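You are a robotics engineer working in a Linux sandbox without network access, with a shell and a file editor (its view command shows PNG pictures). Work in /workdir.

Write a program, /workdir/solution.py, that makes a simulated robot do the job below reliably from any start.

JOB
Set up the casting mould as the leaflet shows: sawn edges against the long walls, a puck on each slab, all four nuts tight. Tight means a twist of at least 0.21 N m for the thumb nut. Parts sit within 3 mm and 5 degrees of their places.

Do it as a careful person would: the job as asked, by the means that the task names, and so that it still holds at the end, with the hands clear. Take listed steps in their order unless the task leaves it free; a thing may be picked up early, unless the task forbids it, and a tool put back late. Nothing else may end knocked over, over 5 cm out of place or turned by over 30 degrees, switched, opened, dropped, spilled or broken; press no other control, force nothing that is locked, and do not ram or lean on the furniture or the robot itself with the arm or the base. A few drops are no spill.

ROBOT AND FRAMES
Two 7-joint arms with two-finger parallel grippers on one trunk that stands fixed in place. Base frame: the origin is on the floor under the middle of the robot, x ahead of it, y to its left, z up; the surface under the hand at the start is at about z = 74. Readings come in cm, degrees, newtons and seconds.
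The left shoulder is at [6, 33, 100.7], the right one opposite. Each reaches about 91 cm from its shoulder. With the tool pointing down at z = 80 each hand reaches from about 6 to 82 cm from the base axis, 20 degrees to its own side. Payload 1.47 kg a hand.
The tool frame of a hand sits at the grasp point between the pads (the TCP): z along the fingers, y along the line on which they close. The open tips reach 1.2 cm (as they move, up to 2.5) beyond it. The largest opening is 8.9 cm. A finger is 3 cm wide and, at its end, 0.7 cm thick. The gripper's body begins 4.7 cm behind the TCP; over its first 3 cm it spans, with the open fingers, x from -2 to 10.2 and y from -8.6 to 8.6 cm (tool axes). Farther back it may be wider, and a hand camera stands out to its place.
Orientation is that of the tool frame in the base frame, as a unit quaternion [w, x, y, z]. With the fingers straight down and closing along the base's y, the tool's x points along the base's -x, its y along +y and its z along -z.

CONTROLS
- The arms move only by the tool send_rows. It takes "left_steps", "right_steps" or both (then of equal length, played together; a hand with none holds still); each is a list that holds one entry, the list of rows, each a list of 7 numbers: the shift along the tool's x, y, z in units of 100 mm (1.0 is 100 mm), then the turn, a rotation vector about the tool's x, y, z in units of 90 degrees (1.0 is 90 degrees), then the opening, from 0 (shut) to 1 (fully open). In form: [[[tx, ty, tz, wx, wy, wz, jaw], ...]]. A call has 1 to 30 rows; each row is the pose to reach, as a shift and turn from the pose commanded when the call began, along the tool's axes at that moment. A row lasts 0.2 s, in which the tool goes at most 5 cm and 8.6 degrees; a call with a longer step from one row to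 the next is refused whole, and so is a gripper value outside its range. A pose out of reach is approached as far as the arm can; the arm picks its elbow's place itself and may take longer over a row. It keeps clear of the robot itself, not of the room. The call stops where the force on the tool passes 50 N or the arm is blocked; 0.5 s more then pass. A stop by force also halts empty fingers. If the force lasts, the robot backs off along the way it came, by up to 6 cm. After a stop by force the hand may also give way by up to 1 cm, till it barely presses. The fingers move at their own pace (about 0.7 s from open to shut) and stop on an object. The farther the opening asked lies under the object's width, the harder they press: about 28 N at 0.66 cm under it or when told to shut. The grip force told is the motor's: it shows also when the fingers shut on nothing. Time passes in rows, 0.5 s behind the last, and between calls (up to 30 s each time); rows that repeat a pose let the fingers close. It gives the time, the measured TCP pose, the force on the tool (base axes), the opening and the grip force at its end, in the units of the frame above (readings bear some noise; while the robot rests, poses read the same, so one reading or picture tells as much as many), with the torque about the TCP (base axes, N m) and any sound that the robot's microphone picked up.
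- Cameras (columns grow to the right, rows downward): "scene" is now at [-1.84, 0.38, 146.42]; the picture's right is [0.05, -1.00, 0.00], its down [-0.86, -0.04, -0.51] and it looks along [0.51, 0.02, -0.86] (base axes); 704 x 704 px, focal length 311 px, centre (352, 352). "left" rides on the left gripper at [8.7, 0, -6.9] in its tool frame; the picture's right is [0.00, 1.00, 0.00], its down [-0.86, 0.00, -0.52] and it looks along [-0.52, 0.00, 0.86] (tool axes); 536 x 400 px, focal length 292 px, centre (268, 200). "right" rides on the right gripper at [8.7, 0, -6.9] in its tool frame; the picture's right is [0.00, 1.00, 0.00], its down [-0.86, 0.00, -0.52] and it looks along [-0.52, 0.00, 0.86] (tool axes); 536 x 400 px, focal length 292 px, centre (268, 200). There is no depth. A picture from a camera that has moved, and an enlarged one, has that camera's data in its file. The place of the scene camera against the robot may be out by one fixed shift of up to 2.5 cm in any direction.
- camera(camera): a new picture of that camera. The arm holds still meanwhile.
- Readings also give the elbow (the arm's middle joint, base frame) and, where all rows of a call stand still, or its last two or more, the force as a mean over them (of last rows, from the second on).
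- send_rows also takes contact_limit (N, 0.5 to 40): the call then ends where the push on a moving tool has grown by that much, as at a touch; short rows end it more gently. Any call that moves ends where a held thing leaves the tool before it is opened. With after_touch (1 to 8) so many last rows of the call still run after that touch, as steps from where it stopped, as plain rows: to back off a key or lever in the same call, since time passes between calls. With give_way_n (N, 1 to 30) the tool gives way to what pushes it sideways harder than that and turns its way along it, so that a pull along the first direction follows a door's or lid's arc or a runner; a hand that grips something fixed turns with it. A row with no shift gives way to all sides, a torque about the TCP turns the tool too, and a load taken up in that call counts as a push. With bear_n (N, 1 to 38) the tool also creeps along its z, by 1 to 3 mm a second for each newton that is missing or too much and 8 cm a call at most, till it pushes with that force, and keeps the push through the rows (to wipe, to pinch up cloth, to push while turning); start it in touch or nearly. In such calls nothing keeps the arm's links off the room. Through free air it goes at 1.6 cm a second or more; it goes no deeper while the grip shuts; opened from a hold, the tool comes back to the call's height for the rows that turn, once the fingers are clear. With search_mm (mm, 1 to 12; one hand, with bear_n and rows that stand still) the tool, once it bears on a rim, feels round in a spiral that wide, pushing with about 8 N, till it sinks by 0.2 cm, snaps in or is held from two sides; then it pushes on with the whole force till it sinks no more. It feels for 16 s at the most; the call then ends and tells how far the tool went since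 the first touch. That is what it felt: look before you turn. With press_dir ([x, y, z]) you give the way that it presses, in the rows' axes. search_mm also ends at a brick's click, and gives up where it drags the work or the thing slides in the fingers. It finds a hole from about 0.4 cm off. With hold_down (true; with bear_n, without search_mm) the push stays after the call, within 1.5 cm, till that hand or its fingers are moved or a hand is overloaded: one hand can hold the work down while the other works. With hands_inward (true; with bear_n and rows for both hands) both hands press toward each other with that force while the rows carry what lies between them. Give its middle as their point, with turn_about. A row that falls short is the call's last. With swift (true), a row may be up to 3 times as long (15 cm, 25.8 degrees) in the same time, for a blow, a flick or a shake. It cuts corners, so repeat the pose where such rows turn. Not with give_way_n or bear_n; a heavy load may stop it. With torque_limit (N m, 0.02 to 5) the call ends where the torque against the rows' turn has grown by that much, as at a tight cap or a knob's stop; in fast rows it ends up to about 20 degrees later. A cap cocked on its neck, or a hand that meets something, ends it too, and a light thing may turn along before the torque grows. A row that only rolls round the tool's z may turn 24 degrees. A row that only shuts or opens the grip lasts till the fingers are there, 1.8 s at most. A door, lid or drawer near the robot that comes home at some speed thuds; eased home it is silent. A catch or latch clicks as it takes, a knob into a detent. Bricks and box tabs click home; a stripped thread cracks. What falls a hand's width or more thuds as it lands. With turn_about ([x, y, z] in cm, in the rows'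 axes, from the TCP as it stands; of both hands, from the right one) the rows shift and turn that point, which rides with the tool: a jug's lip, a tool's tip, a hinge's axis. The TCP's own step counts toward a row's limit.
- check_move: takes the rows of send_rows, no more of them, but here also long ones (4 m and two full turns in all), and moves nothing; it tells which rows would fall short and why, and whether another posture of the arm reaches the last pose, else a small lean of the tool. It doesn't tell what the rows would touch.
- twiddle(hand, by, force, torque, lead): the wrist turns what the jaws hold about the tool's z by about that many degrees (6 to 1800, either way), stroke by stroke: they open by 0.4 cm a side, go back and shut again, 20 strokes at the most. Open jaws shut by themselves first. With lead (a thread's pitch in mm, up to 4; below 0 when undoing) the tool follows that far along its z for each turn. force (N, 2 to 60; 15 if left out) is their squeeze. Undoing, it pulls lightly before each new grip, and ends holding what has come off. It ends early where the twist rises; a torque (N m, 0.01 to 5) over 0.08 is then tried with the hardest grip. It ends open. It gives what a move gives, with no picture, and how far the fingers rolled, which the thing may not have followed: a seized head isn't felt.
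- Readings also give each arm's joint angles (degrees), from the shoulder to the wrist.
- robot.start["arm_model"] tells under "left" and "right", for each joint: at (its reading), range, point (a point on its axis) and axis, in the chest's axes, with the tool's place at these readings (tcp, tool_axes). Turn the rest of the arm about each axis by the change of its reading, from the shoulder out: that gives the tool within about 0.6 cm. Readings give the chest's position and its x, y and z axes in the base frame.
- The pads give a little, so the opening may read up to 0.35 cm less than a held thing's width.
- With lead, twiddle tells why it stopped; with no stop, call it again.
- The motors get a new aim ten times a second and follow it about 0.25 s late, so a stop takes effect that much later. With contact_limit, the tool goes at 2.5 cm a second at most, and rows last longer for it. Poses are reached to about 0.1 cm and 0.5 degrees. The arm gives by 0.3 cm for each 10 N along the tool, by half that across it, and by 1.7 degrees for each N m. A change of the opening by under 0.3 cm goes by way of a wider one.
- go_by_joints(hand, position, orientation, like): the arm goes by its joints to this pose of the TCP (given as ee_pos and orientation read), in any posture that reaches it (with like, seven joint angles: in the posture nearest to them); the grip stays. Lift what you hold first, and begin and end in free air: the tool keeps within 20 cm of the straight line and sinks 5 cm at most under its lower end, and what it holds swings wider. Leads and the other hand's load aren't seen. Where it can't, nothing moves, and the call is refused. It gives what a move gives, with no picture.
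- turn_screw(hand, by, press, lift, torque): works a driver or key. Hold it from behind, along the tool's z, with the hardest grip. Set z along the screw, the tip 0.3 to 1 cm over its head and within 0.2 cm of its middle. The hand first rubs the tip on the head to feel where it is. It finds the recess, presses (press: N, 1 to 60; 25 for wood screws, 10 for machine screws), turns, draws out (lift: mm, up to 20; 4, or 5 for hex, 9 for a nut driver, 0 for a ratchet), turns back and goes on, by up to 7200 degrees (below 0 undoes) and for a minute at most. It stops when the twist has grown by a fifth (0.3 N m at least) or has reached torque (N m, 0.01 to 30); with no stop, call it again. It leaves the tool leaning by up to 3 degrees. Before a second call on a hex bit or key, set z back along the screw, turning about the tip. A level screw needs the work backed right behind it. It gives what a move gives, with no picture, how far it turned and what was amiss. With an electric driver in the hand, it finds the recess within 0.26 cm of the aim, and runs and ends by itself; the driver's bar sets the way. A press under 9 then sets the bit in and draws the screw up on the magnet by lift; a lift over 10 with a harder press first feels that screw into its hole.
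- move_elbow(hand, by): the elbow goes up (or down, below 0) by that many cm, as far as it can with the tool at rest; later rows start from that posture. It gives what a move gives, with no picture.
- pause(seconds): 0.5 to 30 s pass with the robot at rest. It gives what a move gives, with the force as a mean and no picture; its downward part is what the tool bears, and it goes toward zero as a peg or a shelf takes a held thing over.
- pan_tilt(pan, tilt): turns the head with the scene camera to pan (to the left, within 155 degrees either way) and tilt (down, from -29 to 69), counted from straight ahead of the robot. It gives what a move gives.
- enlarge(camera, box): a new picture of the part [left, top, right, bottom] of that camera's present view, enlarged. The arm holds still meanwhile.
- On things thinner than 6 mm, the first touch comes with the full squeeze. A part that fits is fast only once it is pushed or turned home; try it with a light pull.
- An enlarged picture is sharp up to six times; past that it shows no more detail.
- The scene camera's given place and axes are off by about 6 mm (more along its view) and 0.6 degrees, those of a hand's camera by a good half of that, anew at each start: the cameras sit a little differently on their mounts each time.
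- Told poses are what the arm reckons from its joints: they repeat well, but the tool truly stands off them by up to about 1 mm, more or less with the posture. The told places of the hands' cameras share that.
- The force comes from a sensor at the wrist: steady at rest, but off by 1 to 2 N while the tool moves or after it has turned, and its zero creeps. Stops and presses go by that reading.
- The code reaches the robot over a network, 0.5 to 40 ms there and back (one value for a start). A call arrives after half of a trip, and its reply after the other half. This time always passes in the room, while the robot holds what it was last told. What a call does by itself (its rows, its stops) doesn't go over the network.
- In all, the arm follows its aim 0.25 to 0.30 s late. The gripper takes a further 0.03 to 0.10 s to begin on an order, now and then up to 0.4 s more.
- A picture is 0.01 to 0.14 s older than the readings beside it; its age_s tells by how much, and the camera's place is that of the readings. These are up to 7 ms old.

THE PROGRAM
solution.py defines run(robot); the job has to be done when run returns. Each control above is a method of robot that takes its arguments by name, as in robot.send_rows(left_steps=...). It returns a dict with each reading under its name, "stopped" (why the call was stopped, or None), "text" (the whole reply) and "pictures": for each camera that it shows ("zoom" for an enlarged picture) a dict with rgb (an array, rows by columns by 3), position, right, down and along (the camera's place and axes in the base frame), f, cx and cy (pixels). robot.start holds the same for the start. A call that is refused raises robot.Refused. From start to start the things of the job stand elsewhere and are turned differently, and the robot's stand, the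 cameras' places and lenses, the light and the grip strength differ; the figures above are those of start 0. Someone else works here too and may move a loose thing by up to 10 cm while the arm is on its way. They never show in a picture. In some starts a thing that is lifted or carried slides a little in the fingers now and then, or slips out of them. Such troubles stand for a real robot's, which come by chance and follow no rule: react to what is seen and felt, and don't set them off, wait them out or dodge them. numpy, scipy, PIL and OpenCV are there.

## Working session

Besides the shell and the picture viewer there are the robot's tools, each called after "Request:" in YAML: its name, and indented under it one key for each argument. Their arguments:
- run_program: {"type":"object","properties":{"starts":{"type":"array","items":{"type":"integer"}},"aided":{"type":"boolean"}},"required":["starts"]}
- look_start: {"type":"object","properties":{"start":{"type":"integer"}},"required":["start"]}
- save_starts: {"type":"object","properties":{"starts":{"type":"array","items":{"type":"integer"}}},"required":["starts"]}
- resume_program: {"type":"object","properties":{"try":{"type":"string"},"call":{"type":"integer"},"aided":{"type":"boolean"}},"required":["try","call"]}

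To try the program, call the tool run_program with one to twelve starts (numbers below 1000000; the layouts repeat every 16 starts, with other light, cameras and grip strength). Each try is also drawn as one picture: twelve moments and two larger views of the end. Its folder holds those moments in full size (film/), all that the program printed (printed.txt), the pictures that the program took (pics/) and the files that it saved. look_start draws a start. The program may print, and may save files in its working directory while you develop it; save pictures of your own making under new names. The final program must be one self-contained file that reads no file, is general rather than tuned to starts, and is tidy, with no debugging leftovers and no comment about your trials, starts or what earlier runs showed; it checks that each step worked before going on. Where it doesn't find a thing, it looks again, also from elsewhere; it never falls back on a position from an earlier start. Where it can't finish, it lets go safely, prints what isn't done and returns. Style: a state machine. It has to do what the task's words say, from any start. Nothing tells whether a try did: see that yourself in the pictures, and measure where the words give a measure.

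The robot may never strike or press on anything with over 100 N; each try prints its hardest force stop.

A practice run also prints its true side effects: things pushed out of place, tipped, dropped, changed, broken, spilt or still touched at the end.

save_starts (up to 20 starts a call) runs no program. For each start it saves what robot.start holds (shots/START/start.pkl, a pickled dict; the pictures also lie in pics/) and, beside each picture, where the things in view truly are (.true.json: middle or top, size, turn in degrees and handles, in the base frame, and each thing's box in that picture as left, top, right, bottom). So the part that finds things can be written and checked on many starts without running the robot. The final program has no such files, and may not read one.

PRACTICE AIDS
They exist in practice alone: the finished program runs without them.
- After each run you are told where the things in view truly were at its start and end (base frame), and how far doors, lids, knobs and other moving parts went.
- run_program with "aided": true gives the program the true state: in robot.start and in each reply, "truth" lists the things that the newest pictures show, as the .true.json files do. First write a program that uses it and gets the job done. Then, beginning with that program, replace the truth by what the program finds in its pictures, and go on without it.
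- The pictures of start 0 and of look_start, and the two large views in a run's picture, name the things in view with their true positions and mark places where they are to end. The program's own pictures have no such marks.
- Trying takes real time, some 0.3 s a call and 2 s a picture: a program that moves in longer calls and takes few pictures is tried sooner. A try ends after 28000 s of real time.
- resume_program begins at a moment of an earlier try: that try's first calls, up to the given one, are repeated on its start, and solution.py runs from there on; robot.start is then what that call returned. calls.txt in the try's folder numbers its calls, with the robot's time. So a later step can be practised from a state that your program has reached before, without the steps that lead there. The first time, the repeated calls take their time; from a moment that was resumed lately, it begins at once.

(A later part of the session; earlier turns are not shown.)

View /workdir/runs/025_start102/pics/205_right.png

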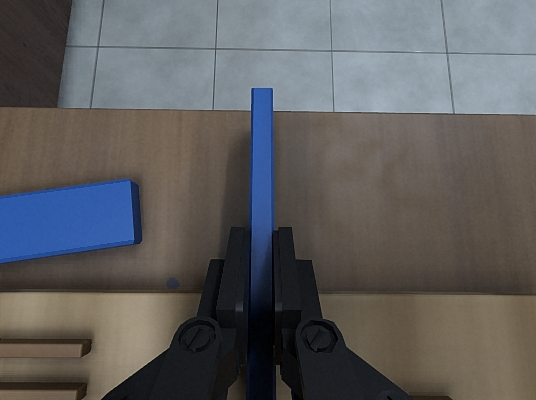

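View /workdir/runs/025_start102/pics/208_right.png

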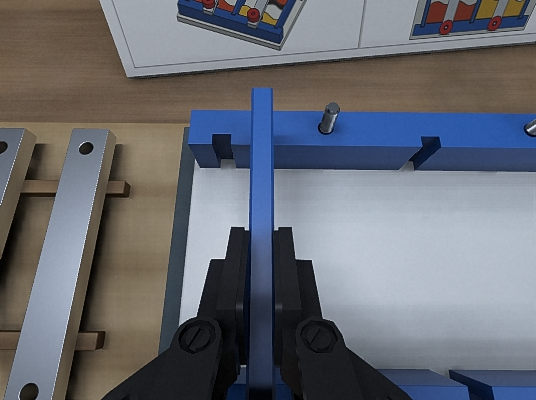

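Request:
run_program:
  starts: [103,104,105,106,107,108,109,110,111,112,113,114]

```text
start 103: the program ran to its end; ended at 1652 s after 891 calls; force stops 0; side effects: none; picture: runs/026_start103/film.png
truly, at the start (base frame, cm): long mould wall middle [65.5, 37.5, 77.1], turned -180.0 degrees; long mould wall middle [65.5, 31.8, 77.1], turned -180.0 degrees; short mould wall middle [73.5, -38.8, 77.1], turned -90.0 degrees; short mould wall middle [66.9, -49.9, 75.3], turned -90.0 degrees; short mould wall middle [46.6, -42.8, 74.5], turned 5.0 degrees; red live-edge slab middle [58.0, -24.2, 76.3], turned 0.0 degrees; hold-down puck middle [57.2, 1.0, 76.2], turned 157.0 degrees; yellow live-edge slab middle [58.6, -35.6, 76.3], turned 159.0 degrees; hold-down puck middle [46.6, -1.7, 75.2], turned -88.0 degrees; yellow live-edge slab middle [75.3, -22.7, 76.3], turned 14.0 degrees; hold-down puck middle [50.5, -10.4, 76.2], turned -136.0 degrees; red live-edge slab middle [73.0, -31.7, 76.3], turned 0.0 degrees; hold-down puck middle [47.6, -15.3, 74.8], turned -170.0 degrees; clamp bar middle [75.7, 24.7, 77.0], turned -111.0 degrees; clamp bar middle [74.5, 15.6, 76.0], turned -89.0 degrees; thumb nut middle [58.4, 24.7, 76.5], turned -61.0 degrees
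truly, at the end (base frame, cm): long mould wall middle [78.5, -3.0, 78.8], turned 90.0 degrees; long mould wall middle [63.6, -3.0, 78.8], turned -90.0 degrees; short mould wall middle [70.9, 9.5, 78.8], turned -90.0 degrees; short mould wall middle [70.9, -3.1, 78.8], turned -90.0 degrees; short mould wall middle [71.0, -15.6, 78.8], turned 90.0 degrees; red live-edge slab middle [75.0, -9.3, 78.0], turned 90.0 degrees; hold-down puck middle [57.2, 1.0, 76.2], turned 157.0 degrees; yellow live-edge slab middle [75.1, 3.2, 78.0], turned 90.0 degrees; hold-down puck middle [46.6, -1.7, 75.2], turned -88.0 degrees; yellow live-edge slab middle [77.0, -25.4, 76.3], turned 16.0 degrees; hold-down puck middle [50.5, -10.4, 76.2], turned -136.0 degrees; red live-edge slab middle [73.0, -31.7, 76.3], turned 0.0 degrees; hold-down puck middle [47.6, -15.3, 74.8], turned -170.0 degrees; clamp bar middle [75.7, 24.7, 77.0], turned -111.0 degrees; clamp bar middle [74.5, 15.6, 76.0], turned -89.0 degrees; thumb nut middle [58.4, 24.7, 76.5], turned -61.0 degrees
Trouble: the near left red slab comes no nearer to its place
Trouble: the near left red slab comes no nearer to its place
Trouble: the near left red slab comes no nearer to its place
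Trouble: the near left red slab comes no nearer to its place
Trouble: the near left red slab comes no nearer to its place
Trouble: the near left red slab comes no nearer to its place
Not done: near left red slab, near right yellow slab, far left puck, far right puck, near left puck, near right puck, right clamp bar, left clamp bar, far left thumb nut, far right thumb nut, near left thumb nut, near right thumb nut

start 104: the program ran to its end; ended at 2646 s after 1394 calls; force stops 0; side effects: none; picture: runs/026_start104/film.png
truly, at the start (base frame, cm): long mould wall middle [70.5, 47.5, 77.1], turned -180.0 degrees; long mould wall middle [70.5, 41.8, 77.1], turned -180.0 degrees; short mould wall middle [78.5, -28.8, 77.1], turned -90.0 degrees; short mould wall middle [79.1, -35.4, 77.1], turned 89.0 degrees; short mould wall middle [57.8, -40.0, 74.5], turned -108.0 degrees; red live-edge slab middle [63.0, -14.2, 76.3], turned 0.0 degrees; hold-down puck middle [55.0, 10.1, 76.2], turned -17.0 degrees; yellow live-edge slab middle [60.3, -24.6, 76.3], turned -162.0 degrees; hold-down puck middle [56.0, 3.0, 76.2], turned -75.0 degrees; yellow live-edge slab middle [78.0, -14.2, 76.3], turned 0.0 degrees; hold-down puck middle [60.7, -3.2, 76.2], turned -101.0 degrees; red live-edge slab middle [78.0, -21.7, 76.3], turned 0.0 degrees; hold-down puck middle [54.2, -10.9, 76.2], turned -7.0 degrees; clamp bar middle [76.0, 35.5, 77.0], turned -90.0 degrees; clamp bar middle [76.0, 29.5, 77.0], turned -90.0 degrees; thumb nut middle [62.2, 31.6, 76.5], turned 156.0 degrees
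truly, at the end (base frame, cm): long mould wall middle [83.4, 7.4, 78.8], turned 91.0 degrees; long mould wall middle [68.4, 7.1, 78.8], turned -89.0 degrees; short mould wall middle [75.7, 19.7, 78.8], turned 91.0 degrees; short mould wall middle [75.8, 7.2, 78.8], turned 91.0 degrees; short mould wall middle [76.0, -5.3, 78.8], turned 91.0 degrees; red live-edge slab middle [71.8, 13.4, 78.0], turned -89.0 degrees; yellow live-edge slab middle [79.9, 13.5, 78.0], turned 90.0 degrees; yellow live-edge slab middle [71.9, 1.0, 78.0], turned -89.0 degrees; red live-edge slab middle [80.0, 1.1, 78.0], turned 91.0 degrees; hold-down puck middle [71.8, 13.5, 79.7], turned 129.0 degrees; clamp bar middle [75.8, 13.5, 81.1], turned -89.0 degrees; clamp bar middle [76.0, 1.1, 81.1], turned -89.0 degrees; thumb nut middle [68.6, 0.9, 82.8], turned -118.0 degrees; thumb nut middle [83.2, 13.6, 82.8], turned 148.0 degrees; thumb nut middle [68.4, 13.4, 82.8], turned -102.0 degrees; thumb nut middle [83.4, 1.1, 82.8], turned 77.0 degrees
Trouble: stopped in row 9 (left hand): the held thing left the tool; the commanded pose is now the measured one
Trouble: stopped in row 12 (right hand): the held thing left the tool; the commanded pose is now the measured one
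Trouble: stopped in row 9 (left hand): the held thing left the tool; the commanded pose is now the measured one
The mould is set up and all four nuts are tight.

start 105: the program ran to its end; ended at 2126 s after 1139 calls; force stops 0; side effects: none; picture: runs/026_start105/film.png
truly, at the start (base frame, cm): long mould wall middle [70.4, 47.0, 76.6], turned -45.0 degrees; long mould wall middle [70.5, 31.8, 77.1], turned -180.0 degrees; short mould wall middle [78.5, -38.8, 77.1], turned -90.0 degrees; short mould wall middle [70.0, -51.1, 75.7], turned -62.0 degrees; short mould wall middle [58.6, -46.9, 77.0], turned -167.0 degrees; red live-edge slab middle [58.4, -21.5, 76.3], turned 90.0 degrees; hold-down puck middle [53.0, 2.0, 75.2], turned -85.0 degrees; yellow live-edge slab middle [63.1, -35.0, 76.3], turned 0.0 degrees; hold-down puck middle [52.8, -6.2, 75.4], turned 101.0 degrees; yellow live-edge slab middle [78.0, -24.2, 76.3], turned 0.0 degrees; hold-down puck middle [54.8, -12.2, 76.2], turned -37.0 degrees; red live-edge slab middle [78.0, -31.7, 76.3], turned 0.0 degrees; hold-down puck middle [52.8, -18.7, 75.3], turned 98.0 degrees; clamp bar middle [76.0, 25.5, 77.0], turned -90.0 degrees; clamp bar middle [76.0, 19.5, 77.0], turned -90.0 degrees; thumb nut middle [51.9, 28.4, 75.3], turned 153.0 degrees
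truly, at the end (base frame, cm): long mould wall middle [68.3, -2.8, 78.8], turned -90.0 degrees; long mould wall middle [83.3, -2.9, 78.8], turned 90.0 degrees; short mould wall middle [75.6, -15.3, 78.8], turned -90.0 degrees; short mould wall middle [75.8, -2.8, 78.8], turned -90.0 degrees; short mould wall middle [75.9, 9.7, 78.8], turned -90.0 degrees; red live-edge slab middle [79.8, -9.1, 78.0], turned 90.0 degrees; yellow live-edge slab middle [71.7, -9.0, 78.0], turned -90.0 degrees; hold-down puck middle [71.8, 3.4, 79.7], turned -79.0 degrees; yellow live-edge slab middle [79.8, 3.5, 78.0], turned 89.0 degrees; hold-down puck middle [80.0, 3.3, 79.7], turned 68.0 degrees; red live-edge slab middle [71.8, 3.4, 78.0], turned -90.0 degrees; clamp bar middle [75.8, 3.4, 81.1], turned -90.0 degrees; clamp bar middle [75.8, -9.0, 81.1], turned -90.0 degrees; thumb nut middle [68.4, -9.1, 82.8], turned -34.0 degrees; thumb nut middle [68.4, 3.4, 82.8], turned 163.0 degrees; thumb nut middle [83.2, 3.4, 82.8], turned 0.0 degrees
The mould is set up and all four nuts are tight.

start 106: the program ran to its end; ended at 2006 s after 1088 calls; force stops 0; side effects: none; picture: runs/026_start106/film.png
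truly, at the start (base frame, cm): long mould wall middle [74.4, 30.7, 77.1], turned 1.0 degrees; long mould wall middle [65.5, 26.8, 77.1], turned -180.0 degrees; short mould wall middle [68.2, -54.7, 76.6], turned -13.0 degrees; short mould wall middle [59.5, -53.4, 76.7], turned 151.0 degrees; red live-edge slab middle [58.0, -29.2, 76.3], turned 0.0 degrees; hold-down puck middle [49.4, -7.4, 76.2], turned -173.0 degrees; yellow live-edge slab middle [58.0, -36.7, 76.3], turned 0.0 degrees; hold-down puck middle [58.1, -11.4, 76.2], turned 76.0 degrees; yellow live-edge slab middle [73.0, -29.2, 76.3], turned 0.0 degrees; hold-down puck middle [46.9, -15.8, 74.8], turned -110.0 degrees; red live-edge slab middle [73.0, -36.7, 76.3], turned 0.0 degrees; hold-down puck middle [51.1, -23.9, 76.2], turned 73.0 degrees; clamp bar middle [71.0, 20.5, 77.0], turned -90.0 degrees; clamp bar middle [71.0, 14.5, 77.0], turned -90.0 degrees; thumb nut middle [54.0, 20.5, 76.5], turned -90.0 degrees; thumb nut middle [51.5, 12.5, 76.5], turned 92.0 degrees
truly, at the end (base frame, cm): long mould wall middle [63.4, -8.0, 78.8], turned -90.0 degrees; long mould wall middle [78.3, -8.0, 78.8], turned 90.0 degrees; short mould wall middle [70.8, -20.5, 78.8], turned -90.0 degrees; short mould wall middle [70.8, -8.0, 78.8], turned 90.0 degrees; short mould wall middle [70.8, 4.5, 78.8], turned 90.0 degrees; red live-edge slab middle [74.9, -14.3, 78.0], turned 90.0 degrees; hold-down puck middle [75.1, -1.8, 79.7], turned -24.0 degrees; yellow live-edge slab middle [66.8, -14.3, 78.0], turned -90.0 degrees; hold-down puck middle [66.8, -1.8, 79.7], turned -90.0 degrees; yellow live-edge slab middle [74.9, -1.7, 78.0], turned 90.0 degrees; hold-down puck middle [66.8, -14.3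, 79.7], turned -110.0 degrees; red live-edge slab middle [66.8, -1.8, 78.0], turned -90.0 degrees; hold-down puck middle [75.0, -14.3, 79.7], turned -62.0 degrees; clamp bar middle [70.9, -1.8, 81.1], turned -90.0 degrees; clamp bar middle [70.8, -14.4, 81.1], turned -90.0 degrees; thumb nut middle [63.4, -14.3, 82.8], turned -38.0 degrees
The mould is set up and all four nuts are tight.

start 107: the program ran to its end; ended at 2159 s after 1157 calls; force stops 0; side effects: none; picture: runs/026_start107/film.png
truly, at the start (base frame, cm): long mould wall middle [67.9, 45.3, 77.1], turned 13.0 degrees; long mould wall middle [65.5, 36.8, 77.1], turned -180.0 degrees; short mould wall middle [73.5, -33.8, 77.1], turned -90.0 degrees; short mould wall middle [83.2, -37.5, 75.7], turned -5.0 degrees; short mould wall middle [56.6, -45.5, 74.5], turned 96.0 degrees; red live-edge slab middle [54.6, -17.6, 76.3], turned -175.0 degrees; hold-down puck middle [52.7, 9.4, 76.2], turned 72.0 degrees; yellow live-edge slab middle [58.3, -29.4, 76.3], turned 18.0 degrees; hold-down puck middle [49.6, 1.8, 76.2], turned -95.0 degrees; yellow live-edge slab middle [73.0, -19.2, 76.3], turned 0.0 degrees; hold-down puck middle [49.8, -4.7, 76.2], turned 69.0 degrees; red live-edge slab middle [73.0, -26.7, 76.3], turned 0.0 degrees; hold-down puck middle [54.0, -12.5, 76.2], turned -90.0 degrees; clamp bar middle [71.0, 30.5, 77.0], turned -90.0 degrees; clamp bar middle [71.0, 24.5, 77.0], turned -90.0 degrees; thumb nut middle [49.2, 28.3, 76.5], turned 107.0 degrees
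truly, at the end (base frame, cm): long mould wall middle [63.4, 2.2, 78.8], turned -90.0 degrees; long mould wall middle [78.3, 2.2, 78.8], turned 90.0 degrees; short mould wall middle [70.8, 14.7, 78.8], turned -90.0 degrees; short mould wall middle [70.7, -10.2, 78.8], turned 90.0 degrees; short mould wall middle [70.8, 2.2, 78.8], turned 90.0 degrees; red live-edge slab middle [66.8, 8.4, 78.0], turned -90.0 degrees; hold-down puck middle [66.8, -4.0, 79.7], turned 147.0 degrees; yellow live-edge slab middle [66.8, -4.0, 78.0], turned -90.0 degrees; yellow live-edge slab middle [74.8, 8.5, 78.0], turned 90.0 degrees; hold-down puck middle [74.9, -4.1, 79.7], turned -98.0 degrees; red live-edge slab middle [74.8, -3.9, 78.0], turned 90.0 degrees; clamp bar middle [70.8, 8.4, 81.1], turned -90.0 degrees; clamp bar middle [70.8, -4.0, 81.1], turned -90.0 degrees; thumb nut middle [78.2, 8.5, 82.8], turned -124.0 degrees; thumb nut middle [63.4, 8.5, 82.8], turned -62.0 degrees; thumb nut middle [63.4, -4.0, 82.8], turned -111.0 degrees
Trouble: the short wall slipped out of the fingers
The mould is set up and all four nuts are tight.

start 108: the program ran to its end; ended at 2272 s after 1191 calls; force stops 0; side effects: none; picture: runs/026_start108/film.png
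truly, at the start (base frame, cm): long mould wall middle [66.5, 35.0, 77.1], turned -14.0 degrees; long mould wall middle [60.5, 26.8, 77.1], turned -180.0 degrees; short mould wall middle [68.5, -43.8, 77.1], turned -90.0 degrees; short mould wall middle [63.4, -53.2, 76.8], turned -168.0 degrees; short mould wall middle [53.9, -53.8, 76.7], turned 29.0 degrees; red live-edge slab middle [53.0, -29.2, 76.3], turned 0.0 degrees; hold-down puck middle [42.6, -1.5, 74.8], turned 8.0 degrees; yellow live-edge slab middle [53.0, -36.7, 76.3], turned 0.0 degrees; hold-down puck middle [49.2, -7.1, 76.2], turned -130.0 degrees; yellow live-edge slab middle [68.0, -29.2, 76.3], turned 0.0 degrees; hold-down puck middle [52.3, -15.5, 76.2], turned -92.0 degrees; red live-edge slab middle [75.4, -37.2, 76.3], turned -168.0 degrees; hold-down puck middle [41.7, -28.7, 75.2], turned 107.0 degrees; clamp bar middle [66.0, 20.5, 77.0], turned -90.0 degrees; clamp bar middle [66.0, 14.5, 77.0], turned -90.0 degrees; thumb nut middle [51.6, 17.9, 76.5], turned 89.0 degrees
truly, at the end (base frame, cm): long mould wall middle [58.1, -9.7, 78.8], turned -92.0 degrees; long mould wall middle [73.1, -10.3, 78.8], turned 88.0 degrees; short mould wall middle [65.2, -22.5, 78.8], turned -92.0 degrees; short mould wall middle [66.0, 2.4, 78.8], turned 88.0 degrees; short mould wall middle [65.6, -10.0, 78.8], turned -92.0 degrees; red live-edge slab middle [61.8, -3.7, 78.0], turned -92.0 degrees; hold-down puck middle [61.8, -3.7, 79.7], turned 9.0 degrees; yellow live-edge slab middle [69.9, -3.9, 78.0], turned 88.0 degrees; hold-down puck middle [70.0, -3.9, 79.7], turned 3.0 degrees; yellow live-edge slab middle [61.4, -16.1, 78.0], turned -92.0 degrees; hold-down puck middle [69.5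, -16.4, 79.7], turned 86.0 degrees; red live-edge slab middle [69.3, -16.5, 78.0], turned 88.0 degrees; hold-down puck middle [61.4, -16.0, 79.7], turned 72.0 degrees; clamp bar middle [65.9, -3.7, 81.1], turned -92.0 degrees; clamp bar middle [65.5, -16.2, 81.1], turned -92.0 degrees; thumb nut middle [72.8, -16.5, 82.8], turned 38.0 degrees
Trouble: the long wall slipped out of the fingers
Trouble: the long wall slipped out of the fingers
Trouble: stopped in row 16 (right hand): the held thing left the tool; the commanded pose is now the measured one
Trouble: stopped in row 28 (right hand): the held thing left the tool; the commanded pose is now the measured one
The mould is set up and all four nuts are tight.

start 109: the program ran to its end; ended at 1846 s after 935 calls; force stops 0; side effects: none; picture: runs/026_start109/film.png
truly, at the start (base frame, cm): long mould wall middle [60.5, 52.5, 77.1], turned -180.0 degrees; long mould wall middle [60.5, 46.8, 77.1], turned -180.0 degrees; short mould wall middle [68.5, -23.8, 77.1], turned -90.0 degrees; short mould wall middle [60.9, -35.7, 76.4], turned -47.0 degrees; short mould wall middle [52.5, -26.0, 77.1], turned -90.0 degrees; red live-edge slab middle [53.0, -9.2, 76.3], turned 0.0 degrees; hold-down puck middle [44.4, 13.6, 76.2], turned 104.0 degrees; yellow live-edge slab middle [53.0, -16.7, 76.3], turned 0.0 degrees; hold-down puck middle [44.2, 7.4, 76.2], turned -129.0 degrees; yellow live-edge slab middle [71.7, -8.5, 76.3], turned 18.0 degrees; hold-down puck middle [53.9, 3.5, 76.2], turned -90.0 degrees; red live-edge slab middle [68.0, -16.7, 76.3], turned 0.0 degrees; hold-down puck middle [41.3, -6.6, 75.2], turned 100.0 degrees; clamp bar middle [66.0, 40.5, 77.0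], turned -90.0 degrees; clamp bar middle [66.0, 34.5, 77.0], turned -90.0 degrees; thumb nut middle [42.6, 36.7, 75.3], turned 8.0 degrees
truly, at the end (base frame, cm): long mould wall middle [73.2, 12.0, 78.8], turned 90.0 degrees; long mould wall middle [58.3, 12.1, 78.8], turned -90.0 degrees; short mould wall middle [65.7, -0.4, 78.8], turned -90.0 degrees; short mould wall middle [65.7, 12.1, 78.8], turned 90.0 degrees; short mould wall middle [65.8, 24.6, 78.8], turned -90.0 degrees; red live-edge slab middle [69.8, 5.8, 78.0], turned 90.0 degrees; yellow live-edge slab middle [69.8, 18.3, 78.0], turned 90.0 degrees; yellow live-edge slab middle [61.7, 5.9, 78.0], turned -90.0 degrees; red live-edge slab middle [61.7, 18.4, 78.0], turned -90.0 degrees; hold-down puck middle [61.7, 5.9, 79.7], turned -163.0 degrees; clamp bar middle [65.7, 5.9, 81.1], turned -90.0 degrees; clamp bar middle [65.8, 18.3, 81.1], turned -89.0 degrees; thumb nut middle [58.3, 5.8, 82.8], turned 84.0 degrees; thumb nut middle [73.1, 18.3, 82.8], turned 0.0 degrees; thumb nut middle [73.1, 5.8, 82.8], turned 171.0 degrees; thumb nut middle [58.3, 18.3, 82.8], turned 28.0 degrees
The mould is set up and all four nuts are tight.

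start 110: the program ran to its end; ended at 1814 s after 940 calls; force stops 0; side effects: none; picture: runs/026_start110/film.png
truly, at the start (base frame, cm): long mould wall middle [60.5, 37.5, 77.1], turned -180.0 degrees; long mould wall middle [62.2, 30.2, 77.1], turned -1.0 degrees; short mould wall middle [68.5, -38.8, 77.1], turned -90.0 degrees; short mould wall middle [61.4, -50.4, 75.3], turned 90.0 degrees; short mould wall middle [52.5, -41.0, 77.1], turned -90.0 degrees; red live-edge slab middle [53.0, -24.2, 76.3], turned 0.0 degrees; hold-down puck middle [45.1, 4.8, 76.2], turned 86.0 degrees; yellow live-edge slab middle [50.1, -32.2, 76.3], turned 153.0 degrees; hold-down puck middle [41.3, -1.1, 74.8], turned 141.0 degrees; yellow live-edge slab middle [69.8, -24.0, 76.3], turned -3.0 degrees; hold-down puck middle [53.4, -13.4, 76.2], turned 46.0 degrees; red live-edge slab middle [66.9, -32.8, 76.3], turned -6.0 degrees; hold-down puck middle [46.6, -19.1, 76.2], turned 9.0 degrees; clamp bar middle [66.0, 25.5, 77.0], turned -90.0 degrees; clamp bar middle [66.0, 19.5, 77.0], turned -90.0 degrees; thumb nut middle [53.4, 25.4, 76.5], turned 76.0 degrees
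truly, at the end (base frame, cm): long mould wall middle [73.4, -2.9, 78.8], turned 90.0 degrees; long mould wall middle [58.5, -3.0, 78.8], turned -90.0 degrees; short mould wall middle [66.0, 9.6, 78.8], turned -90.0 degrees; short mould wall middle [65.9, -15.5, 78.8], turned 90.0 degrees; short mould wall middle [65.9, -3.0, 78.8], turned -90.0 degrees; red live-edge slab middle [61.9, 3.4, 78.0], turned -90.0 degrees; yellow live-edge slab middle [70.0, 3.4, 78.0], turned 90.0 degrees; yellow live-edge slab middle [62.0, -9.2, 78.0], turned -90.0 degrees; hold-down puck middle [61.9, 3.3, 79.7], turned 45.0 degrees; red live-edge slab middle [70.0, -9.2, 78.0], turned 90.0 degrees; hold-down puck middle [70.1, 3.3, 79.7], turned -141.0 degrees; clamp bar middle [66.0, 3.2, 81.1], turned -90.0 degrees; clamp bar middle [66.1, -9.2, 81.1], turned -90.0 degrees; thumb nut middle [73.4, 3.3, 82.8], turned 177.0 degrees; thumb nut middle [58.6, -9.2, 82.8], turned -86.0 degrees; thumb nut middle [73.4, -9.2, 82.8], turned -170.0 degrees
The mould is set up and all four nuts are tight.

start 111: the program ran to its end; ended at 2105 s after 1145 calls; force stops 0; side effects: none; picture: runs/026_start111/film.png
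truly, at the start (base frame, cm): long mould wall middle [70.5, 37.5, 77.1], turned -180.0 degrees; long mould wall middle [70.5, 31.8, 77.1], turned -180.0 degrees; short mould wall middle [78.5, -38.8, 77.1], turned -90.0 degrees; short mould wall middle [78.5, -51.1, 76.4], turned 133.0 degrees; short mould wall middle [56.3, -49.4, 74.5], turned 63.0 degrees; red live-edge slab middle [63.0, -24.2, 76.3], turned 0.0 degrees; hold-down puck middle [51.3, -1.0, 74.8], turned 66.0 degrees; yellow live-edge slab middle [63.0, -31.7, 76.3], turned 0.0 degrees; hold-down puck middle [57.4, -10.7, 76.2], turned -124.0 degrees; yellow live-edge slab middle [78.0, -24.2, 76.3], turned 0.0 degrees; hold-down puck middle [52.8, -12.7, 74.8], turned -143.0 degrees; red live-edge slab middle [78.0, -31.7, 76.3], turned 0.0 degrees; hold-down puck middle [63.1, -15.9, 76.2], turned 107.0 degrees; clamp bar middle [76.0, 25.5, 77.0], turned -90.0 degrees; clamp bar middle [76.0, 19.5, 77.0], turned -90.0 degrees; thumb nut middle [52.3, 27.6, 75.3], turned 105.0 degrees
truly, at the end (base frame, cm): long mould wall middle [83.4, -3.0, 78.8], turned 90.0 degrees; long mould wall middle [68.4, -2.9, 78.8], turned -90.0 degrees; short mould wall middle [75.8, -3.0, 78.8], turned -90.0 degrees; short mould wall middle [75.8, 9.5, 78.8], turned 90.0 degrees; short mould wall middle [75.8, -15.4, 78.8], turned 90.0 degrees; red live-edge slab middle [71.9, 3.3, 78.0], turned -90.0 degrees; yellow live-edge slab middle [71.8, -9.1, 78.0], turned -90.0 degrees; hold-down puck middle [80.0, 3.3, 79.7], turned -5.0 degrees; yellow live-edge slab middle [80.0, 3.2, 78.0], turned 90.0 degrees; hold-down puck middle [71.9, -9.2, 79.7], turned -128.0 degrees; red live-edge slab middle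 [79.9, -9.2, 78.0], turned 90.0 degrees; hold-down puck middle [71.9, 3.3, 79.7], turned 121.0 degrees; clamp bar middle [75.8, 3.3, 81.1], turned -90.0 degrees; clamp bar middle [75.8, -9.2, 81.1], turned -90.0 degrees; thumb nut middle [68.5, -9.2, 82.8], turned 4.0 degrees; thumb nut middle [83.3, 3.2, 82.8], turned 109.0 degrees
The mould is set up and all four nuts are tight.

start 112: the program ran to its end; ended at 1915 s after 928 calls; force stops 0; side effects: none; picture: runs/026_start112/film.png
truly, at the start (base frame, cm): long mould wall middle [41.1, 44.8, 76.7], turned 142.0 degrees; long mould wall middle [45.5, 31.8, 77.1], turned -180.0 degrees; short mould wall middle [53.5, -38.8, 77.1], turned -90.0 degrees; short mould wall middle [58.9, -49.7, 76.6], turned 159.0 degrees; short mould wall middle [41.9, -49.3, 74.5], turned 99.0 degrees; red live-edge slab middle [38.0, -24.2, 76.3], turned 0.0 degrees; hold-down puck middle [29.1, -1.9, 76.2], turned -152.0 degrees; yellow live-edge slab middle [36.9, -34.3, 76.3], turned 6.0 degrees; hold-down puck middle [27.1, -6.6, 74.8], turned 43.0 degrees; yellow live-edge slab middle [53.0, -24.2, 76.3], turned 0.0 degrees; hold-down puck middle [27.7, -12.9, 74.8], turned -134.0 degrees; red live-edge slab middle [50.6, -32.7, 76.3], turned 12.0 degrees; hold-down puck middle [33.4, -14.6, 76.2], turned 94.0 degrees; clamp bar middle [42.9, 14.9, 76.0], turned -89.0 degrees; clamp bar middle [46.6, 20.0, 77.0], turned 92.0 degrees; thumb nut middle [39.3, 24.9, 76.5], turned 174.0 degrees
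truly, at the end (base frame, cm): long mould wall middle [43.6, -2.8, 78.8], turned -90.0 degrees; long mould wall middle [58.5, -2.9, 78.8], turned 90.0 degrees; short mould wall middle [51.2, 9.7, 78.8], turned 89.0 degrees; short mould wall middle [51.2, -2.8, 78.8], turned -91.0 degrees; short mould wall middle [51.2, -15.4, 78.8], turned 89.0 degrees; red live-edge slab middle [55.1, -9.3, 78.0], turned 90.0 degrees; hold-down puck middle [55.2, -9.1, 79.7], turned 13.0 degrees; yellow live-edge slab middle [47.0, -8.9, 78.0], turned -90.0 degrees; hold-down puck middle [47.0, 3.5, 79.7], turned -137.0 degrees; yellow live-edge slab middle [55.2, 3.5, 78.0], turned 90.0 degrees; hold-down puck middle [47.0, -9.0, 79.7], turned 60.0 degrees; red live-edge slab middle [47.0, 3.5, 78.0], turned -90.0 degrees; hold-down puck middle [55.2, 3.4, 79.7], turned -86.0 degrees; clamp bar middle [51.1, 3.4, 81.1], turned -90.0 degrees; clamp bar middle [51.1, -9.2, 81.1], turned -90.0 degrees; thumb nut middle [58.5, 3.4, 82.8], turned -148.0 degrees
The mould is set up and all four nuts are tight.

start 113: the program ran to its end; ended at 2502 s after 1356 calls; force stops 0; side effects: none; picture: runs/026_start113/film.png
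truly, at the start (base frame, cm): long mould wall middle [70.5, 47.5, 77.1], turned 180.0 degrees; long mould wall middle [70.5, 41.8, 77.1], turned 180.0 degrees; short mould wall middle [78.5, -28.8, 77.1], turned -90.0 degrees; short mould wall middle [69.6, -40.3, 75.7], turned -98.0 degrees; short mould wall middle [58.1, -33.6, 77.1], turned 80.0 degrees; red live-edge slab middle [63.0, -14.2, 76.3], turned 0.0 degrees; hold-down puck middle [63.2, 11.5, 76.2], turned -86.0 degrees; yellow live-edge slab middle [56.3, -24.6, 76.3], turned 162.0 degrees; hold-down puck middle [55.3, 4.1, 76.2], turned -73.0 degrees; yellow live-edge slab middle [78.0, -14.2, 76.3], turned 0.0 degrees; hold-down puck middle [62.0, -1.1, 76.2], turned -7.0 degrees; red live-edge slab middle [78.0, -21.7, 76.3], turned 0.0 degrees; hold-down puck middle [62.2, -7.3, 76.2], turned -118.0 degrees; clamp bar middle [76.0, 35.5, 77.0], turned -90.0 degrees; clamp bar middle [71.0, 25.7, 76.5], turned -85.0 degrees; thumb nut middle [62.8, 36.6, 76.5], turned -68.0 degrees
truly, at the end (base frame, cm): long mould wall middle [83.3, 7.2, 78.8], turned 90.0 degrees; long mould wall middle [68.4, 7.1, 78.8], turned -90.0 degrees; short mould wall middle [75.8, 7.1, 78.8], turned -89.0 degrees; short mould wall middle [75.8, -5.4, 78.8], turned -90.0 degrees; short mould wall middle [75.7, 19.6, 78.8], turned -89.0 degrees; red live-edge slab middle [71.8, 13.3, 78.0], turned -90.0 degrees; hold-down puck middle [79.8, 0.9, 79.7], turned -145.0 degrees; yellow live-edge slab middle [79.8, 13.4, 78.0], turned 91.0 degrees; yellow live-edge slab middle [71.8, 0.8, 78.0], turned -90.0 degrees; red live-edge slab middle [79.9, 0.9, 78.0], turned 90.0 degrees; hold-down puck middle [71.9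, 1.0, 79.7], turned -12.0 degrees; clamp bar middle [76.0, 1.0, 81.1], turned -90.0 degrees; clamp bar middle [75.8, 13.4, 81.1], turned 90.0 degrees; thumb nut middle [83.3, 1.0, 82.8], turned 21.0 degrees; thumb nut middle [68.5, 0.8, 82.8], turned 98.0 degrees; thumb nut middle [83.2, 13.5, 82.8], turned -126.0 degrees
Trouble: the near right yellow slab is not seen in its place
Trouble: the yellow slab slipped out of the fingers
The mould is set up and all four nuts are tight.

start 114: the program ran to its end; ended at 2166 s after 1166 calls; force stops 0; side effects: none; picture: runs/026_start114/film.png
truly, at the start (base frame, cm): long mould wall middle [60.9, 52.6, 76.7], turned -16.0 degrees; long mould wall middle [65.5, 41.8, 77.1], turned -180.0 degrees; short mould wall middle [73.5, -28.8, 77.1], turned -90.0 degrees; short mould wall middle [73.6, -38.3, 74.5], turned -88.0 degrees; short mould wall middle [56.2, -35.5, 77.1], turned -101.0 degrees; red live-edge slab middle [58.0, -14.2, 76.3], turned 0.0 degrees; hold-down puck middle [47.8, 8.7, 74.8], turned -52.0 degrees; yellow live-edge slab middle [58.0, -21.7, 76.3], turned 0.0 degrees; hold-down puck middle [57.6, 0.9, 76.2], turned -127.0 degrees; yellow live-edge slab middle [73.0, -14.2, 76.3], turned 0.0 degrees; hold-down puck middle [47.8, -2.4, 75.3], turned 11.0 degrees; red live-edge slab middle [73.0, -21.7, 76.3], turned 0.0 degrees; hold-down puck middle [50.8, -6.5, 76.2], turned 178.0 degrees; clamp bar middle [71.0, 35.5, 77.0], turned -90.0 degrees; clamp bar middle [71.0, 29.5, 77.0], turned -90.0 degrees; thumb nut middle [46.9, 32.6, 75.1], turned -80.0 degrees
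truly, at the end (base frame, cm): long mould wall middle [63.3, 7.1, 78.8], turned -90.0 degrees; long mould wall middle [78.2, 7.1, 78.8], turned 90.0 degrees; short mould wall middle [70.8, 19.6, 78.8], turned -90.0 degrees; short mould wall middle [70.7, -5.4, 78.8], turned 90.0 degrees; short mould wall middle [70.7, 7.1, 78.8], turned 90.0 degrees; red live-edge slab middle [66.7, 13.3, 78.0], turned -90.0 degrees; hold-down puck middle [66.7, 0.9, 79.7], turned -52.0 degrees; yellow live-edge slab middle [74.8, 13.4, 78.0], turned 90.0 degrees; hold-down puck middle [74.9, 0.8, 79.7], turned -67.0 degrees; yellow live-edge slab middle [66.7, 0.7, 78.0], turned -90.0 degrees; hold-down puck middle [66.8, 13.3, 79.7], turned -169.0 degrees; red live-edge slab middle [74.8, 0.9, 78.0], turned 90.0 degrees; hold-down puck middle [74.9, 13.3, 79.7], turned -32.0 degrees; clamp bar middle [70.9, 13.3, 81.1], turned -90.0 degrees; clamp bar middle [70.8, 0.8, 81.1], turned -90.0 degrees; thumb nut middle [63.4, 13.4, 82.8], turned -75.0 degrees
The mould is set up and all four nuts are tight.
```

```bash
cd /workdir; dev/sm 026_start103 240 640 | cut -c1-170; dev/sm 026_start108 0 330 | cut -c1-170
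```

```text
== 026_start103
#245 447s rswall r:96/0>A115/0 s-2 $1.0 l:A-25/90>0/40 s-4 $1.1 96 96 [over] 88w 90 m90 92w m90 96
#282 526s flyslab r:159/28>95/30 s-0 $2.1 88 82 m89 80 m93 75 [push#305] m79 64v56
#314 586s frrslab r:-0/15>91/16 s0 $1.3 85 [seek#324]
#336 621s frrslab r:-0/15>91/16 s0 $1.4 84 [seek#346]
#358 657s frrslab r:-0/0>90/5 s0 $1.6 94 94 m81 91 m87 92 [push#378] m76 75
#387 713s nlrslab r:0/0>-90/5 s0 $4.0 89 [seek#397]
#409 751s nlrslab r:0/0>-100/0 s0 $0.4 r:80/28>90/28 s1 $1.3 94 [seek#419]
#431 790s nlrslab r:0/0>-90/5 s0 $4.4 92 [seek#441]
#453 830s nlrslab r:0/0>-100/0 s0 $0.8 r:80/28>90/28 s1 $1.3 92 [seek#463]
#475 870s nlrslab r:0/15>-100/15 s0 $0.9 r:80/28>90/28 s1 $1.3 84 [seek#485]
#497 910s nlrslab r:0/0>-90/5 s0 $4.8 93 [seek#507]
#519 950s nlrslab r:0/0>-90/5 s3 $4.8 93 [seek#529]
#541 990s nlrslab r:-0/28>-100/28 s-0 $1.1 r:80/28>90/28 s1 $1.3 89 [seek#551]
#563 1029s nlrslab r:0/15>-100/15 s0 $1.1 r:80/28>90/28 s1 $1.3 86 [seek#573]
#585 1070s nlrslab r:-180/0>90/5 s0 $5.0 92 [seek#595]
#607 1114s nlrslab r:0/0>-90/5 s3 $5.0 92 [seek#617]
#629 1155s nlrslab r:0/0>-100/0 s0 $1.2 r:80/28>90/28 s1 $1.3 94 [seek#639]
== 026_start108 [surv#7] m95w
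#53 88s flwall l:-0/15>-90/15 s0 $0.8 96 89 [down] 88(0.4) 98 [ands] m77w 85w
  !!#121 the long wall slipped out of the fingers [put_#121]
  !!#130 the long wall slipped out of the fingers [surv#137] m54w(2.0)v24
#182 310s nlwall l:-14/0>-92/0 s0 $0.3 97 94 m92 94 m91 96
#202 362s lswall r:103/25>-2/15 s-0 $0.3 97 94 m76 94w m87 95
#227 408s mswall r:119/10>-2/0 s0 $0.2 97 96 m96 94w m92 95
#253 457s rswall r:0/0>-2/0 s0 $0.2 93 84(1.0) [seek#267]
#279 498s rswall r:-0/0>-2/0 s1 $0.3 93 83(2.1) [seek#290]
#302 535s rswall r:-1/0>-2/0 s-1 $0.3 96 88 m94 93w m92 91
#325 574s flyslab r:0/0>88/5 s0 $1.2
```

```bash
cd /workdir && W=130 dev/tr 026_start103 318 321| grep -v "> view"; W=130 dev/tr 026_start103 363 366| grep -v "> view"; W=130 dev/tr 026_start103 391 394| grep -v "> view"; W=130 dev/tr 026_start103 414 416| grep -v "> view"; W=130 dev/tr 026_start103 524 526| grep -v "> view";  grep "slab .*yaw" runs/026_start103/trace.txt | head -4; echo; W=130 dev/tr 026_start108 100 136 | grep -v "> view"
```

```text
#318 592s track red slab 1 v [57] 0.85 d [0.01 0.06 -0.02 0.01 -0.05 -0.17]
#318 592s STATE pick far right red slab wall 716 cpu 55
#319 594s > r 6r p [72.26 -31.66 81.73] f [1. 0.2 0.6] t [-0.03 0.2 -0.02] gap 6.2 0.0
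#320 596s > r 12r L4.0 p [72.85 -31.68 79.55] f [-0.2 0.2 1.1] t [0. -0.04 -0.02] gap 6.2 0.1 stopped in row 9 (right hand): the f
#321 597s > r 3r p [72.71 -31.69 79.76] f [-0.6 0.2 0.3] t [-0.03 -0.07 -0.01] gap 6.2 0.1
#363 666s > r 6r p [58.4 -24.2 81.55] f [0. 0.3 1.1] t [-0.03 0.01 -0.01] gap 6.2 0.1
#364 669s > r 12r L4.0 p [58.44 -24.11 78.01] f [-0.2 0 0.3] t [0. -0.04 0 ] gap 6.2 0.1
#365 671s > r 2r p [58.44 -24.13 77.98] f [-0.2 -0.3 0.1] t [0.03 -0.02 0 ] gap 4.28 27.8
#366 671s track red slab 1 v [66] 0.94 d [0. -0.02 0.01 -0.28 0.12 0 ]
#391 722s track red slab 1 v [70] 0.89 d [-0.08 -0.01 -0.01 0 -0.02 0.21]
#391 722s STATE pick near left red slab wall 878 cpu 62
#392 724s > r 6r p [73.45 -31.62 82.01] f [2.1 0 1.3] t [0. 0.38 0 ] gap 6.29 0.0
#393 727s > r 12r L4.0 p [73.43 -31.65 79.21] f [-0.3 -0.1 1. ] t [0.02 -0.08 0 ] gap 6.29 0.1 stopped in row 12 (right hand): the
#394 728s > r 3r p [73.44 -31.66 79.43] f [-0.5 0.1 0.3] t [-0.02 -0.08 0 ] gap 6.29 0.1
#414 763s > r 6r p [73.4 -31.71 81.49] f [-0.5 -0.1 0.3] t [0.02 -0.08 0 ] gap 6.29 0.1
#415 766s > r 12r L4.0 p [73.49 -31.67 79.18] f [-0.2 -0.3 0.8] t [0.02 -0.01 0.01] gap 6.29 0.1 stopped in row 11 (right hand): t
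#416 767s > r 3r p [73.47 -31.64 79.39] f [0.2 0.1 0.3] t [-0.02 0.02 -0.01] gap 6.29 0.1
#524 962s > r 6r p [76.01 -31.78 81.53] f [0. -0.3 -0.6] t [0.04 0.01 0 ] gap 5.95 0.0
#525 965s > r 12r L4.0 p [75.99 -31.75 79.29] f [0. -0.5 1. ] t [0.03 0 0.01] gap 5.95 0.1 stopped in row 10 (right hand): the for
#526 966s > r 3r p [75.88 -31.74 79.47] f [-0.3 0 0. ] t [0. -0.05 0 ] gap 5.95 0.1
#54 90s     red slab 0.85 [ 73.  -31.6  76.3] yaw -0 tilt 0
#54 90s     red slab 0.84 [ 58.  -24.1  76.3] yaw -0 tilt 0
#54 90s     yellow slab 0.80 [ 75.4 -22.7  76.3] yaw 14 tilt 0
#54 90s     yellow slab 0.80 [ 58.6 -35.6  76.3] yaw 159 tilt 0

#100 179s > l 1r {'hands_inward': True, 'bear_n': 12} p [72.48 8.46 85.59] f [0.2 13.5 -0.5] t [0.09 0 0.06] gap 0.0 22.0
#100 179s > r 1r {'hands_inward': True, 'bear_n': 12} p [72.38 -24.57 85.46] f [0.2 -10.8 -0.8] t [-0.1 0.04 -0.05] gap 0.0 22.1
#101 180s > l 1r {'hands_inward': True, 'bear_n': 12} p [72.46 8.45 85.55] f [0.1 14.2 -0.3] t [0.08 -0.03 0.06] gap 0.0 22.7
#101 180s > r 1r {'hands_inward': True, 'bear_n': 12} p [72.39 -24.59 85.38] f [0.2 -10. -1.1] t [-0.1 0.04 -0.04] gap 0.0 22.7
#102 181s > l 1r {'hands_inward': True, 'bear_n': 12} p [72.45 8.43 85.46] f [0.3 14.3 -0.2] t [0.07 0 0.05] gap 0.0 23.0
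#102 181s > r 1r {'hands_inward': True, 'bear_n': 12} p [72.4 -24.58 85.38] f [0.1 -9.8 -0.8] t [-0.13 0.02 -0.07] gap 0.0 22.3
#103 182s > l 1r {'hands_inward': True, 'bear_n': 12} p [72.54 8.44 85.45] f [-0.3 14.2 -0.3] t [0.08 -0.02 0.07] gap 0.0 22.6
#103 182s > r 1r {'hands_inward': True, 'bear_n': 12} p [72.34 -24.57 85.3 ] f [0.3 -9.7 -0.8] t [-0.09 0 -0.06] gap 0.0 22.9
#104 182s > l 1r {'hands_inward': True, 'bear_n': 12} p [72.47 8.45 85.34] f [0.6 14.9 0.1] t [0.09 -0.04 0.08] gap 0.0 22.5
#104 182s > r 1r {'hands_inward': True, 'bear_n': 12} p [72.35 -24.58 85.23] f [0.4 -8.7 -0.8] t [-0.1 -0.01 -0.08] gap 0.0 22.6
#105 183s > l 1r {'hands_inward': True, 'bear_n': 12} p [72.46 8.39 85. ] f [0.1 15. 0.1] t [0.08 -0.01 0.07] gap 0.0 22.5
#105 183s > r 1r {'hands_inward': True, 'bear_n': 12} p [72.37 -24.64 84.87] f [0.1 -9. -1. ] t [-0.11 0.02 -0.05] gap 0.0 22.4
#106 184s > l 1r {'hands_inward': True, 'bear_n': 12} p [72.47 8.41 84.73] f [0.8 14.3 -0.2] t [0.07 0.01 0.04] gap 0.0 22.4
#106 184s > r 1r {'hands_inward': True, 'bear_n': 12} p [72.39 -24.63 84.66] f [0.2 -9.5 -0.9] t [-0.11 0.02 -0.06] gap 0.0 22.6
#107 184s > l 1r {'hands_inward': True, 'bear_n': 12} p [72.48 8.38 84.49] f [0.8 14.1 -0.4] t [0.08 -0.02 0.08] gap 0.0 23.3
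#107 184s > r 1r {'hands_inward': True, 'bear_n': 12} p [72.32 -24.62 84.34] f [0.5 -10.2 -0.9] t [-0.11 0 -0.06] gap 0.0 22.0
#108 185s > l 1r {'hands_inward': True, 'bear_n': 12} p [72.45 8.4 84.1 ] f [1.1 13.1 -0.3] t [0.09 -0.02 0.08] gap 0.0 23.4
#108 185s > r 1r {'hands_inward': True, 'bear_n': 12} p [72.34 -24.64 83.99] f [0.4 -10.3 -1. ] t [-0.09 0 -0.05] gap 0.0 22.7
#109 186s > l 1r {'hands_inward': True, 'bear_n': 12} p [72.42 8.38 83.94] f [0.7 13.3 -0.5] t [0.07 -0.04 0.07] gap 0.0 22.7
#109 186s > r 1r {'hands_inward': True, 'bear_n': 12} p [72.39 -24.64 83.8 ] f [0. -11.1 -0.6] t [-0.1 -0.01 -0.06] gap 0.0 22.7
#110 187s > l 1r {'hands_inward': True, 'bear_n': 12} p [72.53 8.38 83.88] f [-1.4 14. 3.3] t [0.02 -0.03 0.05] gap 0.0 22.1
#110 187s > r 1r {'hands_inward': True, 'bear_n': 12} p [72.39 -24.63 83.82] f [-0.8 -11.4 3.7] t [0.02 0.03 -0.01] gap 0.0 22.5
#111 188s > l 1r {'hands_inward': True, 'bear_n': 12} p [72.55 8.39 83.86] f [-2.1 13.7 6.4] t [-0.07 -0.02 0.01] gap 0.0 22.8
#111 188s > r 1r {'hands_inward': True, 'bear_n': 12} p [72.4 -24.62 83.73] f [-2. -11.3 6.3] t [0.05 -0.01 -0.03] gap 0.0 22.6
#112 188s > l 1r {'hands_inward': True, 'bear_n': 12} p [72.55 8.4 83.5 ] f [-1.1 13.4 7.9] t [-0.09 -0.03 0.05] gap 0.0 22.6
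#112 188s > r 1r {'hands_inward': True, 'bear_n': 12} p [72.47 -24.65 83.14] f [-1.1 -10.7 6.3] t [0.03 0.02 -0.02] gap 0.0 22.2
#113 189s > l 1r {'hands_inward': True, 'bear_n': 12} p [72.56 8.4 83.15] f [-0.7 13.3 7.7] t [-0.08 -0.04 0.05] gap 0.0 22.9
#113 189s > r 1r {'hands_inward': True, 'bear_n': 12} p [72.46 -24.65 82.97] f [-0.4 -10.8 6.3] t [0.06 -0.02 -0.03] gap 0.0 22.5
#114 190s > l 1r {'hands_inward': True, 'bear_n': 12} p [72.53 8.4 82.91] f [0.3 13.9 8.1] t [-0.07 -0.04 0.04] gap 0.0 22.7
#114 190s > r 1r {'hands_inward': True, 'bear_n': 12} p [72.42 -24.64 82.64] f [1.2 -10.6 5.8] t [0.05 -0.04 -0.06] gap 0.0 22.9
#115 190s > l 1r {'hands_inward': True, 'bear_n': 12} p [72.49 8.38 82.64] f [0.1 13.9 8.1] t [-0.07 -0.03 0.05] gap 0.0 22.7
#115 190s > r 1r {'hands_inward': True, 'bear_n': 12} p [72.42 -24.68 82.32] f [-0.1 -9.8 5.7] t [0.03 0.01 -0.02] gap 0.0 22.7
#116 191s > l 1r {'hands_inward': True, 'bear_n': 12} p [72.46 8.4 82.36] f [0. 14. 8.1] t [-0.08 -0.04 0.05] gap 0.0 22.5
#116 191s > r 1r {'hands_inward': True, 'bear_n': 12} p [72.39 -24.65 82.16] f [0.1 -9.8 6.4] t [-0.01 0.03 -0.05] gap 0.0 22.5
#117 192s > l 1r {'hands_inward': True, 'bear_n': 12} p [72.48 8.38 82.13] f [-0.2 14.7 8.3] t [-0.1 -0.07 0.08] gap 0.0 22.5
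#117 192s > r 1r {'hands_inward': True, 'bear_n': 12} p [72.31 -24.66 81.8 ] f [0.3 -8.9 5.5] t [0.01 -0.03 -0.08] gap 0.0 22.8
#118 193s > l 1r {'hands_inward': True, 'bear_n': 12} p [72.44 8.39 81.87] f [0.5 15.1 8.8] t [-0.08 -0.06 0.09] gap 0.0 23.1
#118 193s > r 1r {'hands_inward': True, 'bear_n': 12} p [72.29 -24.65 81.5 ] f [0.1 -9.2 5.3] t [0.05 -0.01 -0.06] gap 0.0 22.8
#119 194s > l 1r {'hands_inward': True, 'bear_n': 12} p [72.42 8.38 81.48] f [0.1 16.1 9.1] t [-0.07 -0.03 0.07] gap 0.0 22.0
#119 194s > r 1r {'hands_inward': True, 'bear_n': 12} p [72.26 -24.67 81.27] f [-0.4 -8.8 5.2] t [0.06 0.01 -0.01] gap 0.0 22.3
#120 194s > l 1r {'hands_inward': True, 'bear_n': 12} p [72.39 8.36 81.25] f [1.2 16.8 9.4] t [-0.12 -0.07 0.1 ] gap 0.0 22.8
#120 194s > r 1r {'hands_inward': True, 'bear_n': 12} p [72.25 -24.64 80.98] f [0.2 -7.1 3.2] t [0. 0.01 -0.06] gap 0.0 22.9
#121 195s > l 1r {'hands_inward': True, 'bear_n': 12} p [71.73 6.84 80.05] f [-0.1 5.1 0.4] t [0.08 -0.01 0.1 ] gap 0.0 22.7
#121 195s > r 1r {'hands_inward': True, 'bear_n': 12} p [72.01 -24.01 80.43] f [-2.5 -1.4 0.1] t [0.06 -0.05 -0.01] gap 0.0 23.1
#121 195s PRINT Trouble: the long wall slipped out of the fingers
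#121 195s STATE put_back far long wall wall 277 cpu 23
#124 199s > r 2r p [72.09 -24.34 80.42] f [-1.7 -3.5 -0.3] t [0.05 -0.02 -0.04] gap 0.72 0.0
#125 202s > r 10r p [69.03 -27.83 85.5 ] f [0. 0.2 0.2] t [-0.05 0.02 -0.04] gap 0.79 0.1
#126 203s > r 2r p [69.05 -27.78 85.49] f [0.2 0.1 -0.1] t [0. 0.01 -0.01] gap 8.86 0.1
#127 205s > r 5r p [68.94 -27.73 94.07] f [0.5 0.1 0.1] t [-0.01 0.06 0.02] gap 8.86 0.1
#128 208s > r go_by_joints {'hand': 'right'} p [35.06 -55.97 101.74] f [-0.1 -0.1 0 ] t [0. -0.01 -0.01] gap 8.86 0.1
#129 210s > r 6r p [34.96 -55.96 101.63] f [0.1 0.2 -0.1] t [-0.03 0.01 -0.01] gap 8.86 0.1
#130 214s > l 18r L7 p [71.59 6.35 86.91] f [0. -0.1 0.1] t [0.02 0.01 0 ] gap 0.0 22.7
#130 214s PRINT Trouble: the long wall slipped out of the fingers
#130 214s STATE let_go far long wall wall 307 cpu 23
#131 220s > l 30r L3 p [71.68 6.33 79.49] f [0. 0.2 0.8] t [0.02 0.02 0.02] gap 0.0 23.0 stopped in row 28 (left hand): the force 
#132 222s > l 2r p [71.68 6.61 79.38] f [-0.5 2.9 0 ] t [0.02 0.03 0.01] gap 0.76 0.0
#133 224s > l 10r p [68.52 10.23 84.39] f [-0.1 0 -0.1] t [-0.01 -0.02 0 ] gap 0.79 0.0
#134 226s > l 2r p [68.52 10.22 84.4 ] f [0. 0 0.] t [0.01 0 0. ] gap 8.86 0.0
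#134 226s STATE begin far long wall wall 318 cpu 23
#135 227s > l 5r p [68.55 10.25 94.2 ] f [0. 0.6 0.1] t [-0.04 0.02 -0.03] gap 8.86 0.0
#136 230s > l go_by_joints {'hand': 'left'} p [34.97 56.03 101.69] f [-0.2 -0.1 -0.4] t [0.02 -0.03 0.01] gap 8.86 0.1
```

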